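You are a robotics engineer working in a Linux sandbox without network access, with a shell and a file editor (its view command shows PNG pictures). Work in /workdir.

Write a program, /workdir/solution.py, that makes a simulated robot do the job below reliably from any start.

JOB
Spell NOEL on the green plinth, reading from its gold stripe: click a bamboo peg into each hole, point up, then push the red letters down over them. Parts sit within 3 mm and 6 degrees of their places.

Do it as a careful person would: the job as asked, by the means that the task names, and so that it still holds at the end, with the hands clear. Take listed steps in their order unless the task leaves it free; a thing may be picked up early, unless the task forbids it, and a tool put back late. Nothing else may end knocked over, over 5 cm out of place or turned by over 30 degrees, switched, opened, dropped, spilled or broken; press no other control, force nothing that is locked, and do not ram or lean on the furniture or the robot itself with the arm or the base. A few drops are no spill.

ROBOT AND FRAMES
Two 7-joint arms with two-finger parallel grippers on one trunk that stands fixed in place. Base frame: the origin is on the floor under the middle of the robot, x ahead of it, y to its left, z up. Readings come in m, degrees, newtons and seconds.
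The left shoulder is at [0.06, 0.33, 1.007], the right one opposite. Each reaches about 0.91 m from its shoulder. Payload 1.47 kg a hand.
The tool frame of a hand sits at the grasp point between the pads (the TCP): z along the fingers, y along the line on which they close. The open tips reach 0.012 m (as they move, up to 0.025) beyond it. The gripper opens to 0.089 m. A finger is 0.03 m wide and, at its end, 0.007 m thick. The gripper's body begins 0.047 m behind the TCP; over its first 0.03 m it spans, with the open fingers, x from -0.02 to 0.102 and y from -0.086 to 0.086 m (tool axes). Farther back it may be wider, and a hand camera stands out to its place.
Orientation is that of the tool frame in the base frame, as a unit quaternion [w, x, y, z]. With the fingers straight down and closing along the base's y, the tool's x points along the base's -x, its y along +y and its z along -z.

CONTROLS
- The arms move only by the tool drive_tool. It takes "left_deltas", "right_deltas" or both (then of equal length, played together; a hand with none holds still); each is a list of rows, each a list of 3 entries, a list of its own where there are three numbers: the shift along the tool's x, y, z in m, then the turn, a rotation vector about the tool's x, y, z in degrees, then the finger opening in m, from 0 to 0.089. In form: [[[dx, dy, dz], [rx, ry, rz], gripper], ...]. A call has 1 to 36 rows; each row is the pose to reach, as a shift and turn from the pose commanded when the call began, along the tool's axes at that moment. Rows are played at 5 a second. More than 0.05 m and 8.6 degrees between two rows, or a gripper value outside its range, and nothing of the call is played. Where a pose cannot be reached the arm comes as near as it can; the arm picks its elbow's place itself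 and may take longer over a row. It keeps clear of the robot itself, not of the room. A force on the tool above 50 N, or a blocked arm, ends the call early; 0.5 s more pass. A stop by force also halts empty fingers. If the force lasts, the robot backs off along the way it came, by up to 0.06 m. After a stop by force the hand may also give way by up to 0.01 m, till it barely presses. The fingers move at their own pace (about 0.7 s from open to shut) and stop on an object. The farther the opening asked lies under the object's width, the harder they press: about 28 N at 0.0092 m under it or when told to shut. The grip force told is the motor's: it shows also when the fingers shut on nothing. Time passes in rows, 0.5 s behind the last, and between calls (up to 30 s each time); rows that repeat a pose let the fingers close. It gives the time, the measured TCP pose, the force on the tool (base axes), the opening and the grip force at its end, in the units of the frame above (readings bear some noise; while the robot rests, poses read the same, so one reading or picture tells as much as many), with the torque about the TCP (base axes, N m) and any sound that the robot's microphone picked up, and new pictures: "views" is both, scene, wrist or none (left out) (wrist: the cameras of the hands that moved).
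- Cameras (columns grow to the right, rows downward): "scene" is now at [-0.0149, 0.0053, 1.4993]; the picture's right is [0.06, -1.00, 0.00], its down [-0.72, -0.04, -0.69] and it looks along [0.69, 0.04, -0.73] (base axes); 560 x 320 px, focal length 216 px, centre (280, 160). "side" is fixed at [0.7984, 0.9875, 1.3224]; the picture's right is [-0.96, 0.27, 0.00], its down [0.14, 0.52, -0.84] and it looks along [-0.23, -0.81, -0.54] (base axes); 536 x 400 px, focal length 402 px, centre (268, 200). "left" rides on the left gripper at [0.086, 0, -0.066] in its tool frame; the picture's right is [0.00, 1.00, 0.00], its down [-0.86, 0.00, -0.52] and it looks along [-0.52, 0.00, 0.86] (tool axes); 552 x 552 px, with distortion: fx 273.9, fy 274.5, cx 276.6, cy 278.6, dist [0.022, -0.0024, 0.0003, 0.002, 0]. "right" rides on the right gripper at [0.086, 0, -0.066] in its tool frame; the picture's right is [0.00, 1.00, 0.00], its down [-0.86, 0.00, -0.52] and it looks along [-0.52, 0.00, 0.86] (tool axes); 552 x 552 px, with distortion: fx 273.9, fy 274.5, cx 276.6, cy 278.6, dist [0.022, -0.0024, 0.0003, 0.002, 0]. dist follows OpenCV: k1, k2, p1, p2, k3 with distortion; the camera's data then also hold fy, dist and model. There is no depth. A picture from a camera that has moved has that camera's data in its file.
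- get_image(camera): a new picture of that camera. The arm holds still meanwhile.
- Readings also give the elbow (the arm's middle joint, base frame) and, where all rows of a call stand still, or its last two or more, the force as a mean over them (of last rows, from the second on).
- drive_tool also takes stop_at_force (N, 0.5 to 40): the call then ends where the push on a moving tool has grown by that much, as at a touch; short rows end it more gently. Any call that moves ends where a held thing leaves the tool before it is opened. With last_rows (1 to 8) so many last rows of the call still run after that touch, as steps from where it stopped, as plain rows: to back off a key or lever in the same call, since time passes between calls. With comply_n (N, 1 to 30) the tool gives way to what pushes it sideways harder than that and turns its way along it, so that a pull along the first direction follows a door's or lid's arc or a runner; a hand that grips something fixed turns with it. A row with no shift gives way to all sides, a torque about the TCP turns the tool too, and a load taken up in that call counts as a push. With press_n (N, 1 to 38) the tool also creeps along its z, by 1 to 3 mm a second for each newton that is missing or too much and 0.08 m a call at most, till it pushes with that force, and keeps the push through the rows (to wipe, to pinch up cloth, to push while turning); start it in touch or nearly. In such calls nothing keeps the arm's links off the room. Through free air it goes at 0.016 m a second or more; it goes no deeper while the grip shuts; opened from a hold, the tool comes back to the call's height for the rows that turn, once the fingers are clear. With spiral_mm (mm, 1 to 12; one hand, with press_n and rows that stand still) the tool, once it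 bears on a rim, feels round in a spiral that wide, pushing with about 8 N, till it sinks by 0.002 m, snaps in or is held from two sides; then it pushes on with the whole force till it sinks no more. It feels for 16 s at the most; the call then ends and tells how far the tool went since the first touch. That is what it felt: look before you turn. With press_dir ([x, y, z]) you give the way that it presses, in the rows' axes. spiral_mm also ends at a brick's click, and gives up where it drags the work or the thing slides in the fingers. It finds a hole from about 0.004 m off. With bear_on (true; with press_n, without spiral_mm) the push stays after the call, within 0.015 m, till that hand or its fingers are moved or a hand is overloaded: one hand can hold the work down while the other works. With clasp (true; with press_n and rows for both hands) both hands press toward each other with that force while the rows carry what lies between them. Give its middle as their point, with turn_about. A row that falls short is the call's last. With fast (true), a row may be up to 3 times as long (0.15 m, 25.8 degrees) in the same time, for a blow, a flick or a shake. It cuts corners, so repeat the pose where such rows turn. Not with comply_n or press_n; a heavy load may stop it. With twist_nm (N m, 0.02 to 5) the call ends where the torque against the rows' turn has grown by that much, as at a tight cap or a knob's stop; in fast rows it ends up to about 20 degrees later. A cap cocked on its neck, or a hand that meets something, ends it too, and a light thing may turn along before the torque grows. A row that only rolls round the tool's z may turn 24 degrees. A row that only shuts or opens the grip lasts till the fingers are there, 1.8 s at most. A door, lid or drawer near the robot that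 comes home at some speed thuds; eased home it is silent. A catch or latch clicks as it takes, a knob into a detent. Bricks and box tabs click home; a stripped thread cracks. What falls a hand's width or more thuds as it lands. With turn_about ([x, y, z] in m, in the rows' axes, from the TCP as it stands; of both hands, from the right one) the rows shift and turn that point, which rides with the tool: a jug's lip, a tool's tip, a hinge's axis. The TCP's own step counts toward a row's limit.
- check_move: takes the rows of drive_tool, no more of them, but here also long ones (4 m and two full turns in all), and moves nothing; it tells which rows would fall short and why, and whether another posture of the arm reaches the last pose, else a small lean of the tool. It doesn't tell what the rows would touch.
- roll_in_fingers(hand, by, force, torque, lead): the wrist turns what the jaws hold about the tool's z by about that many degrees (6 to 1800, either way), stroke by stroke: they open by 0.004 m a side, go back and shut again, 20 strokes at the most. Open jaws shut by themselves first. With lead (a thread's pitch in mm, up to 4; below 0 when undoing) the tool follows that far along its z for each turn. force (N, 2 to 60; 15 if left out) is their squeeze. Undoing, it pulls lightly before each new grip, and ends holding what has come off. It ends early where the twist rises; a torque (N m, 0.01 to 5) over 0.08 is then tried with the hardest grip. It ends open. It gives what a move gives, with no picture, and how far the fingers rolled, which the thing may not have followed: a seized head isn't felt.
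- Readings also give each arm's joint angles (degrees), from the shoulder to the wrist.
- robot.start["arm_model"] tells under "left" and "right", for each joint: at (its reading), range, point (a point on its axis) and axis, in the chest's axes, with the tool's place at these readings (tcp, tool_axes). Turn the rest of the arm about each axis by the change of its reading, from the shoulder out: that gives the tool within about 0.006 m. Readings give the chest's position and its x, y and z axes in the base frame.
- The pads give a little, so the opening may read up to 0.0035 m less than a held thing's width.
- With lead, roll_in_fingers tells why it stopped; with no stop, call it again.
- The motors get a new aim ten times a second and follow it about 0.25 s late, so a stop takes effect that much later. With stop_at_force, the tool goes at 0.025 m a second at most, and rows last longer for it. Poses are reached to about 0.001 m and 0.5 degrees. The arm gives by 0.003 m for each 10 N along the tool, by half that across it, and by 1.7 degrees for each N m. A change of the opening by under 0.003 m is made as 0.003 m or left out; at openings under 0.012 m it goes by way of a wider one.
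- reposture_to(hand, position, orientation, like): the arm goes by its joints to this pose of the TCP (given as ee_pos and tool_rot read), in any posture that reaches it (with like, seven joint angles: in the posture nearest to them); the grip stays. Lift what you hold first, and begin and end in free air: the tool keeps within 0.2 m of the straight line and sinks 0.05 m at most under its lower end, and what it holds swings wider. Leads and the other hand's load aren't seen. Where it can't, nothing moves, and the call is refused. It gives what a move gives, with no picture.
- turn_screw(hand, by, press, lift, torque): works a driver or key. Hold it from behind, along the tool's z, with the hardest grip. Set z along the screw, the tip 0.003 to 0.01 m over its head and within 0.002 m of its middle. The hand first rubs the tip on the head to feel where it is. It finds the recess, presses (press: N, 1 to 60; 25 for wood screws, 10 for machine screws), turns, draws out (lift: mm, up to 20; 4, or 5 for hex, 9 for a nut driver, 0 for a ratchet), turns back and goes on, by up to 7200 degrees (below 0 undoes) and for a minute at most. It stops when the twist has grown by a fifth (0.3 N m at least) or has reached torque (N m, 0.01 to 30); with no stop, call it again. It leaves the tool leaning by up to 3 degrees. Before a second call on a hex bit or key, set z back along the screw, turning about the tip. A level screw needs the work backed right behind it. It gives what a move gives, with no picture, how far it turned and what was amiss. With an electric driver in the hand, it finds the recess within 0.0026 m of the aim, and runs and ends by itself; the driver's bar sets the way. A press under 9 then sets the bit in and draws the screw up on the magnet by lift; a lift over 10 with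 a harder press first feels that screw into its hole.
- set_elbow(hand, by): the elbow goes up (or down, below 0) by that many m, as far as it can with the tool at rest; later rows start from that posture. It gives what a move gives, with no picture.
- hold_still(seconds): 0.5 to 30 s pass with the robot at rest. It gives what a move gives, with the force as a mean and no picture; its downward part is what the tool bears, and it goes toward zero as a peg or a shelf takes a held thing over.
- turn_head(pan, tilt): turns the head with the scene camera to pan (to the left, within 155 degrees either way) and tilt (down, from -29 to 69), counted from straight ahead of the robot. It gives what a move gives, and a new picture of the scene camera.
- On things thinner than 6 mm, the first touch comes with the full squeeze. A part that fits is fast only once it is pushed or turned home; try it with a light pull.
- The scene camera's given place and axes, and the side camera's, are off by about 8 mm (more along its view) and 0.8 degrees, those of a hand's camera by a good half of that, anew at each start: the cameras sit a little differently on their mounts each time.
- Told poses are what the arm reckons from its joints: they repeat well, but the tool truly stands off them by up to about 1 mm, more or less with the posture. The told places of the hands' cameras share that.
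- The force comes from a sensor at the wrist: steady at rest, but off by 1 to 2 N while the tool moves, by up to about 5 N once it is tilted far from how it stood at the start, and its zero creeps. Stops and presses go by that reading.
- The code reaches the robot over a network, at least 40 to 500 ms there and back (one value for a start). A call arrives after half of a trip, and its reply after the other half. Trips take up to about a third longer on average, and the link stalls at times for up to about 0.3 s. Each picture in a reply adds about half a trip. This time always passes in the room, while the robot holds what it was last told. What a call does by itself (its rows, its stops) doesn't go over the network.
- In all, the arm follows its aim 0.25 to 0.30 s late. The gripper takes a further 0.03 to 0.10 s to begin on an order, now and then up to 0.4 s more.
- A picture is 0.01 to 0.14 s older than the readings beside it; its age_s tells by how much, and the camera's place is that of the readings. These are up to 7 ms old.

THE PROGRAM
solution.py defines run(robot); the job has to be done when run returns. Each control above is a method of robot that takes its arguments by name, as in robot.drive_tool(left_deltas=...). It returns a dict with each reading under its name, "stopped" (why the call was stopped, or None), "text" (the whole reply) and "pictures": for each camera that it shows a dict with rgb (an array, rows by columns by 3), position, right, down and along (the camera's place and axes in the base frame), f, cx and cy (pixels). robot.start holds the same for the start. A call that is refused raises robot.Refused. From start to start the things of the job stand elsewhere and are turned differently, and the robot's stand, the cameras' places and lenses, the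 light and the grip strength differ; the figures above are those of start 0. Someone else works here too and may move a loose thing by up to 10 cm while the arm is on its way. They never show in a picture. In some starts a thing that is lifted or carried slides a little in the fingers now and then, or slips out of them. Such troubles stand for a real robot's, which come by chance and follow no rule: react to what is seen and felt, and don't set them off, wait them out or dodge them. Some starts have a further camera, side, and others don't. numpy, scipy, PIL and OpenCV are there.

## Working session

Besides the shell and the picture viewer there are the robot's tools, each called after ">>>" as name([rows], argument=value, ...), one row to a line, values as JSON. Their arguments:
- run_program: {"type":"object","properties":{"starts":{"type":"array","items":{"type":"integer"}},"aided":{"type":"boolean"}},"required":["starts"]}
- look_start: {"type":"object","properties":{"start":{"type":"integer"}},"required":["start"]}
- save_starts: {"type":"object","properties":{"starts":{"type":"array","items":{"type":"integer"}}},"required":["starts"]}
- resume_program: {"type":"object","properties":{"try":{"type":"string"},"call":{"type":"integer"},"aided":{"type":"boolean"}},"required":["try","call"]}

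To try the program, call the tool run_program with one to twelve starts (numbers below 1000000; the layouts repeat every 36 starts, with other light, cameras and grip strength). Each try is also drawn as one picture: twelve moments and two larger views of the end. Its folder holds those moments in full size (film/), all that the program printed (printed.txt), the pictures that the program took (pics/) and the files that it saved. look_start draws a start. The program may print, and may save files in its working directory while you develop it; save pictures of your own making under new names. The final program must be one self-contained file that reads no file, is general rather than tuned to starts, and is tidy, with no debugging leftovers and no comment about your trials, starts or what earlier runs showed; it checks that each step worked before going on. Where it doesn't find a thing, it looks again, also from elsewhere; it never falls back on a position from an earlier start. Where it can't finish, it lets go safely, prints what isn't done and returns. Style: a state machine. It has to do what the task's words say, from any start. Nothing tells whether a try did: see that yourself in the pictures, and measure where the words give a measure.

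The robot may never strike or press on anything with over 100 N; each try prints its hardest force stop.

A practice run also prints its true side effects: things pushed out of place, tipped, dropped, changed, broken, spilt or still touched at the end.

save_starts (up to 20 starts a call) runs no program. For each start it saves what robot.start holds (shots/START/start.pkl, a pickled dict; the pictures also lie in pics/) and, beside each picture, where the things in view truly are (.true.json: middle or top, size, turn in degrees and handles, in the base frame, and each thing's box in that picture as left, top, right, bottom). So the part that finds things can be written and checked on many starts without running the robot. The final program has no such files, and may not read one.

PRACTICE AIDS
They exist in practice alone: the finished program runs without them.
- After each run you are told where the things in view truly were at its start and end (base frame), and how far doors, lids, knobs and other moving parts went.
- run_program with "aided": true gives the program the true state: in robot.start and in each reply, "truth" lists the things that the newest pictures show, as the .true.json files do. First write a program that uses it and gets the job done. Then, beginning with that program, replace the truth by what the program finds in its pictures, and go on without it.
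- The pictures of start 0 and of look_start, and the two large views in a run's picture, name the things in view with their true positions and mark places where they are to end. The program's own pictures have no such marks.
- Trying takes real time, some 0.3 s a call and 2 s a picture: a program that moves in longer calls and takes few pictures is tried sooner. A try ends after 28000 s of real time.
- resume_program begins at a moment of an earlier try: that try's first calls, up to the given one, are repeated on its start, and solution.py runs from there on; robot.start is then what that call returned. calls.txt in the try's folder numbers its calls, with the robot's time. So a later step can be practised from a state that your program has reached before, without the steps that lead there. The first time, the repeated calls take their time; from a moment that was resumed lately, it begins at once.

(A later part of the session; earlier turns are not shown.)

>>> run_program(starts=[216,217,218,219,220,221,222,223,224,225,226,227])

```text
start 216: the program ran to its end; ended at 768 s after 401 calls; force stops 0; side effects: none; picture: runs/039_start216/film.png
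truly, at the start (base frame, m): tall letter n middle [0.651, -0.025, 0.807], turned 6.0 degrees; tall letter o middle [0.586, 0.346, 0.807], turned 178.0 degrees; tall letter e middle [0.642, -0.332, 0.775], turned -15.0 degrees; tall letter l middle [0.658, 0.57, 0.755], turned -164.0 degrees; bamboo peg middle [0.625, 0.25, 0.771], turned -90.0 degrees; bamboo peg middle [0.625, 0.21, 0.771], turned -90.0 degrees; bamboo peg middle [0.625, 0.17, 0.771], turned -90.0 degrees; bamboo peg middle [0.625, 0.13, 0.771], turned -90.0 degrees; bamboo peg middle [0.625, 0.09, 0.771], turned -90.0 degrees; bamboo peg middle [0.625, 0.05, 0.771], turned -90.0 degrees; bamboo peg middle [0.625, 0.01, 0.771], turned -90.0 degrees; sign kit board middle [0.685, 0.13, 0.752], turned -90.0 degrees
truly, at the end (base frame, m): tall letter n middle [0.744, 0.253, 0.831], turned -90.0 degrees; tall letter o middle [0.744, 0.171, 0.831], turned 90.0 degrees; tall letter e middle [0.745, 0.089, 0.831], turned -90.0 degrees; tall letter l middle [0.745, 0.007, 0.831], turned -90.0 degrees; bamboo peg middle [0.744, 0.278, 0.776], turned -90.0 degrees; bamboo peg middle [0.744, 0.228, 0.776], turned -89.0 degrees; bamboo peg middle [0.744, 0.171, 0.776], turned -90.0 degrees; bamboo peg middle [0.744, 0.109, 0.776], turned -89.0 degrees; bamboo peg middle [0.744, 0.077, 0.776], turned -72.0 degrees; bamboo peg middle [0.744, 0.029, 0.776], turned -88.0 degrees; bamboo peg middle [0.744, -0.012, 0.776], turned -91.0 degrees
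NOEL stands on its pegs.

start 217: the program ran to its end; ended at 711 s after 378 calls; force stops 0; side effects: none; picture: runs/039_start217/film.png
truly, at the start (base frame, m): tall letter n middle [0.724, -0.32, 0.807], turned 9.0 degrees; tall letter o middle [0.692, 0.259, 0.807], turned 171.0 degrees; tall letter e middle [0.606, -0.282, 0.807], turned 152.0 degrees; tall letter l middle [0.584, 0.381, 0.807], turned 149.0 degrees; bamboo peg middle [0.625, 0.15, 0.771], turned -90.0 degrees; bamboo peg middle [0.625, 0.11, 0.771], turned -90.0 degrees; bamboo peg middle [0.625, 0.07, 0.771], turned -90.0 degrees; bamboo peg middle [0.625, 0.03, 0.771], turned -90.0 degrees; bamboo peg middle [0.625, -0.01, 0.771], turned -90.0 degrees; bamboo peg middle [0.625, -0.05, 0.771], turned -90.0 degrees; bamboo peg middle [0.625, -0.09, 0.771], turned -90.0 degrees; sign kit board middle [0.685, 0.03, 0.752], turned -90.0 degrees; sign plinth middle [0.745, 0.03, 0.764], turned -90.0 degrees
truly, at the end (base frame, m): tall letter n middle [0.745, 0.151, 0.831], turned -90.0 degrees; tall letter o middle [0.744, 0.07, 0.831], turned 90.0 degrees; tall letter e middle [0.744, -0.012, 0.831], turned -90.0 degrees; tall letter l middle [0.745, -0.095, 0.831], turned -90.0 degrees; bamboo peg middle [0.744, 0.177, 0.776], turned -74.0 degrees; bamboo peg middle [0.744, 0.127, 0.776], turned -88.0 degrees; bamboo peg middle [0.744, 0.07, 0.777], turned -88.0 degrees; bamboo peg middle [0.744, 0.008, 0.776], turned -89.0 degrees; bamboo peg middle [0.744, -0.024, 0.776], turned -75.0 degrees; bamboo peg middle [0.744, -0.072, 0.777], turned -90.0 degrees; bamboo peg middle [0.744, -0.113, 0.777], turned -108.0 degrees
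NOEL stands on its pegs.

start 218: the program ran to its end; ended at 555 s after 342 calls; force stops 0; side effects: none; picture: runs/039_start218/film.png
truly, at the start (base frame, m): tall letter n middle [0.488, -0.346, 0.807], turned 132.0 degrees; tall letter o middle [0.561, 0.326, 0.807], turned 79.0 degrees; tall letter e middle [0.625, -0.249, 0.807], turned -139.0 degrees; tall letter l middle [0.552, 0.243, 0.807], turned 174.0 degrees; bamboo peg middle [0.475, 0.1, 0.771], turned -90.0 degrees; bamboo peg middle [0.475, 0.06, 0.771], turned -90.0 degrees; bamboo peg middle [0.475, 0.02, 0.771], turned -90.0 degrees; bamboo peg middle [0.475, -0.02, 0.771], turned -90.0 degrees; bamboo peg middle [0.475, -0.06, 0.771], turned -90.0 degrees; bamboo peg middle [0.475, -0.1, 0.771], turned -90.0 degrees; bamboo peg middle [0.475, -0.14, 0.771], turned -90.0 degrees; sign kit board middle [0.535, -0.02, 0.752], turned -90.0 degrees; sign plinth middle [0.595, -0.02, 0.764], turned -90.0 degrees
truly, at the end (base frame, m): tall letter n middle [0.594, 0.102, 0.831], turned -90.0 degrees; tall letter o middle [0.595, 0.021, 0.831], turned 90.0 degrees; tall letter e middle [0.595, -0.061, 0.831], turned -90.0 degrees; tall letter l middle [0.595, -0.144, 0.831], turned -90.0 degrees; bamboo peg middle [0.594, 0.128, 0.777], turned -100.0 degrees; bamboo peg middle [0.594, 0.078, 0.776], turned -85.0 degrees; bamboo peg middle [0.595, 0.021, 0.776], turned -90.0 degrees; bamboo peg middle [0.595, -0.041, 0.776], turned -90.0 degrees; bamboo peg middle [0.595, -0.073, 0.776], turned -89.0 degrees; bamboo peg middle [0.595, -0.122, 0.777], turned -90.0 degrees; bamboo peg middle [0.595, -0.162, 0.777], turned -90.0 degrees
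truly, parts that move: second pink pin box lid turns from 0 (shut) to 95 (open) degrees: -0 at the start, -0 to -0 on the way, -0 at the end
NOEL stands on its pegs.

start 219: the program ran to its end; ended at 555 s after 337 calls; force stops 0; side effects: none; picture: runs/039_start219/film.png
truly, at the start (base frame, m): tall letter n middle [0.54, -0.29, 0.807], turned -107.0 degrees; tall letter o middle [0.686, 0.391, 0.807], turned -52.0 degrees; tall letter e middle [0.647, -0.29, 0.807], turned -50.0 degrees; tall letter l middle [0.586, 0.301, 0.807], turned -95.0 degrees; bamboo peg middle [0.525, 0.15, 0.771], turned -90.0 degrees; bamboo peg middle [0.525, 0.11, 0.771], turned -90.0 degrees; bamboo peg middle [0.525, 0.07, 0.771], turned -90.0 degrees; bamboo peg middle [0.525, 0.03, 0.771], turned -90.0 degrees; bamboo peg middle [0.525, -0.01, 0.771], turned -90.0 degrees; bamboo peg middle [0.525, -0.05, 0.771], turned -90.0 degrees; bamboo peg middle [0.525, -0.09, 0.771], turned -90.0 degrees; sign kit board middle [0.585, 0.03, 0.752], turned -90.0 degrees; sign plinth middle [0.645, 0.03, 0.764], turned -90.0 degrees
truly, at the end (base frame, m): tall letter n middle [0.644, 0.152, 0.831], turned -90.0 degrees; tall letter o middle [0.645, 0.07, 0.831], turned -90.0 degrees; tall letter e middle [0.644, -0.013, 0.831], turned -90.0 degrees; tall letter l middle [0.644, -0.095, 0.831], turned -90.0 degrees; bamboo peg middle [0.644, 0.177, 0.776], turned -89.0 degrees; bamboo peg middle [0.644, 0.127, 0.777], turned -89.0 degrees; bamboo peg middle [0.644, 0.07, 0.777], turned -87.0 degrees; bamboo peg middle [0.644, 0.008, 0.776], turned -90.0 degrees; bamboo peg middle [0.644, -0.024, 0.776], turned -89.0 degrees; bamboo peg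 middle [0.644, -0.072, 0.776], turned -89.0 degrees; bamboo peg middle [0.644, -0.113, 0.776], turned -91.0 degrees
truly, parts that move: second pink pin box lid turns from 0 (shut) to 95 (open) degrees: -0 at the start, -0 to -0 on the way, -0 at the end
NOEL stands on its pegs.

start 220: the program ran to its end; ended at 651 s after 330 calls; force stops 0; side effects: none; picture: runs/039_start220/film.png
truly, at the start (base frame, m): tall letter n middle [0.441, 0.011, 0.807], turned -166.0 degrees; tall letter o middle [0.587, 0.404, 0.807], turned 41.0 degrees; tall letter e middle [0.569, -0.058, 0.807], turned 18.0 degrees; tall letter l middle [0.601, 0.472, 0.807], turned 9.0 degrees; bamboo peg middle [0.475, 0.3, 0.771], turned -90.0 degrees; bamboo peg middle [0.475, 0.26, 0.771], turned -90.0 degrees; bamboo peg middle [0.475, 0.22, 0.771], turned -90.0 degrees; bamboo peg middle [0.475, 0.18, 0.771], turned -90.0 degrees; bamboo peg middle [0.475, 0.14, 0.771], turned -90.0 degrees; bamboo peg middle [0.475, 0.1, 0.771], turned -90.0 degrees; bamboo peg middle [0.475, 0.06, 0.771], turned -90.0 degrees; sign kit board middle [0.535, 0.18, 0.752], turned -90.0 degrees; sign plinth middle [0.595, 0.18, 0.764], turned -90.0 degrees; foam number three middle [0.808, -0.105, 0.762], turned 114.0 degrees; foam second letter b middle [0.84, -0.008, 0.804], turned 124.0 degrees; round template middle [0.804, -0.088, 0.74], turned -90.0 degrees
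truly, at the end (base frame, m): tall letter n middle [0.595, 0.304, 0.831], turned -90.0 degrees; tall letter o middle [0.595, 0.222, 0.831], turned 90.0 degrees; tall letter e middle [0.596, 0.139, 0.831], turned -90.0 degrees; tall letter l middle [0.596, 0.057, 0.831], turned -90.0 degrees; bamboo peg middle [0.595, 0.328, 0.776], turned -75.0 degrees; bamboo peg middle [0.596, 0.278, 0.776], turned -89.0 degrees; bamboo peg middle [0.596, 0.221, 0.776], turned -89.0 degrees; bamboo peg middle [0.596, 0.159, 0.776], turned -89.0 degrees; bamboo peg middle [0.596, 0.127, 0.776], turned -88.0 degrees; bamboo peg middle [0.596, 0.079, 0.776], turned -88.0 degrees; bamboo peg middle [0.596, 0.038, 0.776], turned -88.0 degrees
NOEL stands on its pegs.

start 221: the program ran to its end; ended at 748 s after 389 calls; force stops 0; side effects: none; picture: runs/039_start221/film.png
truly, at the start (base frame, m): tall letter n middle [0.601, -0.258, 0.807], turned -179.0 degrees; tall letter o middle [0.774, 0.372, 0.807], turned 129.0 degrees; tall letter e middle [0.638, -0.364, 0.755], turned 155.0 degrees; tall letter l middle [0.691, 0.316, 0.807], turned 124.0 degrees; bamboo peg middle [0.625, 0.2, 0.771], turned -90.0 degrees; bamboo peg middle [0.625, 0.16, 0.771], turned -90.0 degrees; bamboo peg middle [0.625, 0.12, 0.771], turned -90.0 degrees; bamboo peg middle [0.625, 0.08, 0.771], turned -90.0 degrees; bamboo peg middle [0.625, 0.04, 0.771], turned -90.0 degrees; bamboo peg middle [0.625, 0.0, 0.771], turned -90.0 degrees; bamboo peg middle [0.625, -0.04, 0.771], turned -90.0 degrees; sign kit board middle [0.685, 0.08, 0.752], turned -90.0 degrees
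truly, at the end (base frame, m): tall letter n middle [0.745, 0.202, 0.831], turned -90.0 degrees; tall letter o middle [0.745, 0.121, 0.831], turned 90.0 degrees; tall letter e middle [0.745, 0.038, 0.831], turned -90.0 degrees; tall letter l middle [0.746, -0.044, 0.831], turned -90.0 degrees; bamboo peg middle [0.745, 0.227, 0.776], turned -74.0 degrees; bamboo peg middle [0.745, 0.177, 0.776], turned -88.0 degrees; bamboo peg middle [0.745, 0.12, 0.776], turned -89.0 degrees; bamboo peg middle [0.745, 0.058, 0.776], turned -87.0 degrees; bamboo peg middle [0.746, 0.026, 0.776], turned -88.0 degrees; bamboo peg middle [0.746, -0.022, 0.776], turned -93.0 degrees; bamboo peg middle [0.746, -0.063, 0.776], turned -92.0 degrees
NOEL stands on its pegs.

start 222: the program ran to its end; ended at 692 s after 390 calls; force stops 0; side effects: none; picture: runs/039_start222/film.png
truly, at the start (base frame, m): tall letter n middle [0.479, 0.071, 0.807], turned 94.0 degrees; tall letter o middle [0.548, 0.377, 0.807], turned -126.0 degrees; tall letter e middle [0.569, -0.217, 0.807], turned 143.0 degrees; tall letter l middle [0.631, 0.426, 0.807], turned 132.0 degrees; bamboo peg middle [0.525, 0.25, 0.771], turned -90.0 degrees; bamboo peg middle [0.525, 0.21, 0.771], turned -90.0 degrees; bamboo peg middle [0.525, 0.17, 0.771], turned -90.0 degrees; bamboo peg middle [0.525, 0.13, 0.771], turned -90.0 degrees; bamboo peg middle [0.525, 0.09, 0.771], turned -90.0 degrees; bamboo peg middle [0.525, 0.05, 0.771], turned -90.0 degrees; bamboo peg middle [0.525, 0.01, 0.771], turned -90.0 degrees; sign kit board middle [0.585, 0.13, 0.752], turned -90.0 degrees; sign plinth middle [0.645, 0.13, 0.764], turned -90.0 degrees
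truly, at the end (base frame, m): tall letter n middle [0.645, 0.254, 0.831], turned -90.0 degrees; tall letter o middle [0.645, 0.172, 0.831], turned -89.0 degrees; tall letter e middle [0.645, 0.09, 0.831], turned -90.0 degrees; tall letter l middle [0.646, 0.008, 0.831], turned -90.0 degrees; bamboo peg middle [0.645, 0.279, 0.777], turned -90.0 degrees; bamboo peg middle [0.645, 0.229, 0.777], turned -87.0 degrees; bamboo peg middle [0.645, 0.172, 0.776], turned -90.0 degrees; bamboo peg middle [0.645, 0.11, 0.776], turned -89.0 degrees; bamboo peg middle [0.645, 0.078, 0.776], turned -87.0 degrees; bamboo peg middle [0.645, 0.03, 0.777], turned -58.0 degrees; bamboo peg middle [0.646, -0.011, 0.777], turned -28.0 degrees
The O has slid in the fingers.
The N has slid in the fingers.
The E has slid in the fingers.
NOEL stands on its pegs.

start 223: the program ran to its end; ended at 1076 s after 578 calls; force stops 0; side effects: none; picture: runs/039_start223/film.png
truly, at the start (base frame, m): tall letter n middle [0.47, 0.16, 0.807], turned 82.0 degrees; tall letter o middle [0.682, 0.457, 0.807], turned 72.0 degrees; tall letter e middle [0.665, -0.047, 0.807], turned -166.0 degrees; tall letter l middle [0.53, 0.472, 0.807], turned -19.0 degrees; bamboo peg middle [0.525, 0.3, 0.771], turned -90.0 degrees; bamboo peg middle [0.525, 0.26, 0.771], turned -90.0 degrees; bamboo peg middle [0.525, 0.22, 0.771], turned -90.0 degrees; bamboo peg middle [0.525, 0.18, 0.771], turned -90.0 degrees; bamboo peg middle [0.525, 0.14, 0.771], turned -90.0 degrees; bamboo peg middle [0.525, 0.1, 0.771], turned -90.0 degrees; bamboo peg middle [0.525, 0.06, 0.771], turned -90.0 degrees; sign kit board middle [0.585, 0.18, 0.752], turned -90.0 degrees; sign plinth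 middle [0.645, 0.18, 0.764], turned -90.0 degrees
truly, at the end (base frame, m): tall letter n middle [0.644, 0.302, 0.831], turned -90.0 degrees; tall letter o middle [0.644, 0.22, 0.831], turned 90.0 degrees; tall letter e middle [0.645, 0.139, 0.831], turned -90.0 degrees; tall letter l middle [0.644, 0.056, 0.831], turned -90.0 degrees; bamboo peg middle [0.644, 0.327, 0.776], turned -89.0 degrees; bamboo peg middle [0.644, 0.277, 0.776], turned -88.0 degrees; bamboo peg middle [0.644, 0.078, 0.776], turned -116.0 degrees; bamboo peg middle [0.644, 0.22, 0.776], turned -91.0 degrees; bamboo peg middle [0.644, 0.158, 0.776], turned -87.0 degrees; bamboo peg middle [0.644, 0.126, 0.776], turned -29.0 degrees; bamboo peg middle [0.644, 0.037, 0.777], turned -55.0 degrees
truly, parts that move: second pink pin box lid turns from 0 (shut) to 95 (open) degrees: -0 at the start, -0 to -0 on the way, -0 at the end; first yellow pin box lid turns from 0 (shut) to 95 (open) degrees: -0 at the start, -0 to -0 on the way, -0 at the end
CARRY: the left hand did not get there (stopped in row 8 (left hand): the held thing left the tool; the commanded pose is now the measured one)
CARRY: the left hand did not get there (stopped in row 8 (left hand): the held thing left the tool; the commanded pose is now the measured one)
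The L has slid in the fingers.
NOEL stands on its pegs.

start 224: the program ran to its end; ended at 611 s after 353 calls; force stops 0; side effects: none; picture: runs/039_start224/film.png
truly, at the start (base frame, m): tall letter n middle [0.493, -0.049, 0.807], turned -139.0 degrees; tall letter o middle [0.469, 0.479, 0.807], turned 91.0 degrees; tall letter e middle [0.664, -0.1, 0.807], turned 130.0 degrees; tall letter l middle [0.535, 0.494, 0.807], turned 75.0 degrees; bamboo peg middle [0.525, 0.3, 0.771], turned -90.0 degrees; bamboo peg middle [0.525, 0.26, 0.771], turned -90.0 degrees; bamboo peg middle [0.525, 0.22, 0.771], turned -90.0 degrees; bamboo peg middle [0.525, 0.18, 0.771], turned -90.0 degrees; bamboo peg middle [0.525, 0.14, 0.771], turned -90.0 degrees; bamboo peg middle [0.525, 0.1, 0.771], turned -90.0 degrees; bamboo peg middle [0.525, 0.06, 0.771], turned -90.0 degrees; sign kit board middle [0.585, 0.18, 0.752], turned -90.0 degrees; sign plinth middle [0.645, 0.18, 0.764], turned -90.0 degrees
truly, at the end (base frame, m): tall letter n middle [0.645, 0.302, 0.831], turned -90.0 degrees; tall letter o middle [0.644, 0.22, 0.831], turned 90.0 degrees; tall letter e middle [0.645, 0.138, 0.831], turned -90.0 degrees; tall letter l middle [0.645, 0.056, 0.831], turned -90.0 degrees; bamboo peg middle [0.645, 0.327, 0.776], turned -90.0 degrees; bamboo peg middle [0.645, 0.277, 0.776], turned -90.0 degrees; bamboo peg middle [0.645, 0.22, 0.777], turned -90.0 degrees; bamboo peg middle [0.645, 0.158, 0.776], turned -88.0 degrees; bamboo peg middle [0.644, 0.126, 0.776], turned -88.0 degrees; bamboo peg middle [0.644, 0.078, 0.777], turned -88.0 degrees; bamboo peg middle [0.644, 0.037, 0.777], turned -87.0 degrees
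CARRY: the left hand did not get there (stopped in row 10 (left hand): the held thing left the tool; the commanded pose is now the measured one)
NOEL stands on its pegs.

start 225: the program ran to its end; ended at 681 s after 370 calls; force stops 0; side effects: none; picture: runs/039_start225/film.png
truly, at the start (base frame, m): tall letter n middle [0.544, -0.202, 0.807], turned -53.0 degrees; tall letter o middle [0.74, 0.248, 0.807], turned -19.0 degrees; tall letter e middle [0.656, -0.231, 0.807], turned 171.0 degrees; tall letter l middle [0.56, 0.288, 0.807], turned 171.0 degrees; bamboo peg middle [0.575, 0.15, 0.771], turned -90.0 degrees; bamboo peg middle [0.575, 0.11, 0.771], turned -90.0 degrees; bamboo peg middle [0.575, 0.07, 0.771], turned -90.0 degrees; bamboo peg middle [0.575, 0.03, 0.771], turned -90.0 degrees; bamboo peg middle [0.575, -0.01, 0.771], turned -90.0 degrees; bamboo peg middle [0.575, -0.05, 0.771], turned -90.0 degrees; bamboo peg middle [0.575, -0.09, 0.771], turned -90.0 degrees; sign kit board middle [0.635, 0.03, 0.752], turned -90.0 degrees; sign plinth middle [0.695, 0.03, 0.764], turned -90.0 degrees
truly, at the end (base frame, m): tall letter n middle [0.694, 0.152, 0.831], turned -90.0 degrees; tall letter o middle [0.694, 0.07, 0.831], turned -90.0 degrees; tall letter e middle [0.694, -0.013, 0.831], turned -90.0 degrees; tall letter l middle [0.694, -0.095, 0.831], turned -90.0 degrees; bamboo peg middle [0.694, 0.177, 0.777], turned -88.0 degrees; bamboo peg middle [0.694, 0.127, 0.777], turned -91.0 degrees; bamboo peg middle [0.694, 0.07, 0.776], turned -87.0 degrees; bamboo peg middle [0.694, 0.008, 0.776], turned -89.0 degrees; bamboo peg middle [0.694, -0.024, 0.776], turned -85.0 degrees; bamboo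 peg middle [0.694, -0.072, 0.776], turned -75.0 degrees; bamboo peg middle [0.694, -0.113, 0.776], turned -92.0 degrees
The L has slid in the fingers.
NOEL stands on its pegs.

start 226: the program ran to its end; ended at 872 s after 476 calls; force stops 0; side effects: none; picture: runs/039_start226/film.png
truly, at the start (base frame, m): tall letter n middle [0.783, -0.035, 0.756], turned 92.0 degrees; tall letter o middle [0.764, 0.412, 0.756], turned -68.0 degrees; tall letter e middle [0.55, -0.058, 0.807], turned 60.0 degrees; tall letter l middle [0.536, 0.42, 0.807], turned -87.0 degrees; bamboo peg middle [0.525, 0.25, 0.771], turned -90.0 degrees; bamboo peg middle [0.525, 0.21, 0.771], turned -90.0 degrees; bamboo peg middle [0.525, 0.17, 0.771], turned -90.0 degrees; bamboo peg middle [0.525, 0.13, 0.771], turned -90.0 degrees; bamboo peg middle [0.525, 0.09, 0.771], turned -90.0 degrees; bamboo peg middle [0.525, 0.05, 0.771], turned -90.0 degrees; bamboo peg middle [0.525, 0.01, 0.771], turned -90.0 degrees; sign kit board middle [0.585, 0.13, 0.752], turned -90.0 degrees; sign plinth middle [0.645, 0.13, 0.764], turned -90.0 degrees
truly, at the end (base frame, m): tall letter n middle [0.645, 0.254, 0.831], turned -90.0 degrees; tall letter o middle [0.646, 0.172, 0.831], turned -90.0 degrees; tall letter e middle [0.645, 0.09, 0.831], turned -90.0 degrees; tall letter l middle [0.645, 0.008, 0.831], turned -90.0 degrees; bamboo peg middle [0.645, 0.279, 0.777], turned -89.0 degrees; bamboo peg middle [0.645, 0.229, 0.776], turned -88.0 degrees; bamboo peg middle [0.645, 0.172, 0.776], turned -88.0 degrees; bamboo peg middle [0.645, -0.011, 0.776], turned 26.0 degrees; bamboo peg middle [0.645, 0.11, 0.776], turned -89.0 degrees; bamboo peg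 middle [0.645, 0.078, 0.776], turned -89.0 degrees; bamboo peg middle [0.645, 0.03, 0.776], turned -88.0 degrees
CARRY: the left hand did not get there (stopped in row 8 (left hand): the held thing left the tool; the commanded pose is now the measured one)
The N has slid in the fingers.
NOEL stands on its pegs.

start 227: the program ran to its end; ended at 618 s after 356 calls; force stops 0; side effects: none; picture: runs/039_start227/film.png
truly, at the start (base frame, m): tall letter n middle [0.742, -0.212, 0.807], turned 134.0 degrees; tall letter o middle [0.536, 0.031, 0.807], turned 89.0 degrees; tall letter e middle [0.616, -0.224, 0.807], turned 147.0 degrees; tall letter l middle [0.727, 0.371, 0.807], turned 141.0 degrees; bamboo peg middle [0.575, 0.2, 0.771], turned -90.0 degrees; bamboo peg middle [0.575, 0.16, 0.771], turned -90.0 degrees; bamboo peg middle [0.575, 0.12, 0.771], turned -90.0 degrees; bamboo peg middle [0.575, 0.08, 0.771], turned -90.0 degrees; bamboo peg middle [0.575, 0.04, 0.771], turned -90.0 degrees; bamboo peg middle [0.575, 0.0, 0.771], turned -90.0 degrees; bamboo peg middle [0.575, -0.04, 0.771], turned -90.0 degrees
truly, at the end (base frame, m): tall letter n middle [0.696, 0.202, 0.831], turned -90.0 degrees; tall letter o middle [0.695, 0.12, 0.831], turned 90.0 degrees; tall letter e middle [0.695, 0.038, 0.831], turned -90.0 degrees; tall letter l middle [0.695, -0.045, 0.831], turned -90.0 degrees; bamboo peg middle [0.696, 0.227, 0.776], turned -89.0 degrees; bamboo peg middle [0.695, 0.177, 0.777], turned -88.0 degrees; bamboo peg middle [0.695, 0.12, 0.776], turned -89.0 degrees; bamboo peg middle [0.695, 0.058, 0.776], turned -61.0 degrees; bamboo peg middle [0.695, 0.026, 0.776], turned -14.0 degrees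; bamboo peg middle [0.695, -0.022, 0.776], turned -151.0 degrees; bamboo peg middle [0.695, -0.063, 0.776], turned -91.0 degrees
NOEL stands on its pegs.
```

```bash
cd /workdir; wc -l solution.py; md5sum solution.py; ls runs | tail -15; ls runs/039_start223 runs/039_start223/film
```

```text
2504 solution.py
b304379c663891e15a2f2f57e1f9f0a1  solution.py
038_start135
038_start138
038_start142
039_start216
039_start217
039_start218
039_start219
039_start220
039_start221
039_start222
039_start223
039_start224
039_start225
039_start226
039_start227
runs/039_start223:
calls.txt
film
film.png
pics
printed.txt
solution.py

runs/039_start223/film:
00_0s.png
01_41s.png
02_77s.png
03_120s.png
04_172s.png
05_248s.png
06_384s.png
07_534s.png
08_699s.png
09_820s.png
10_960s.png
11_1076s.png
```

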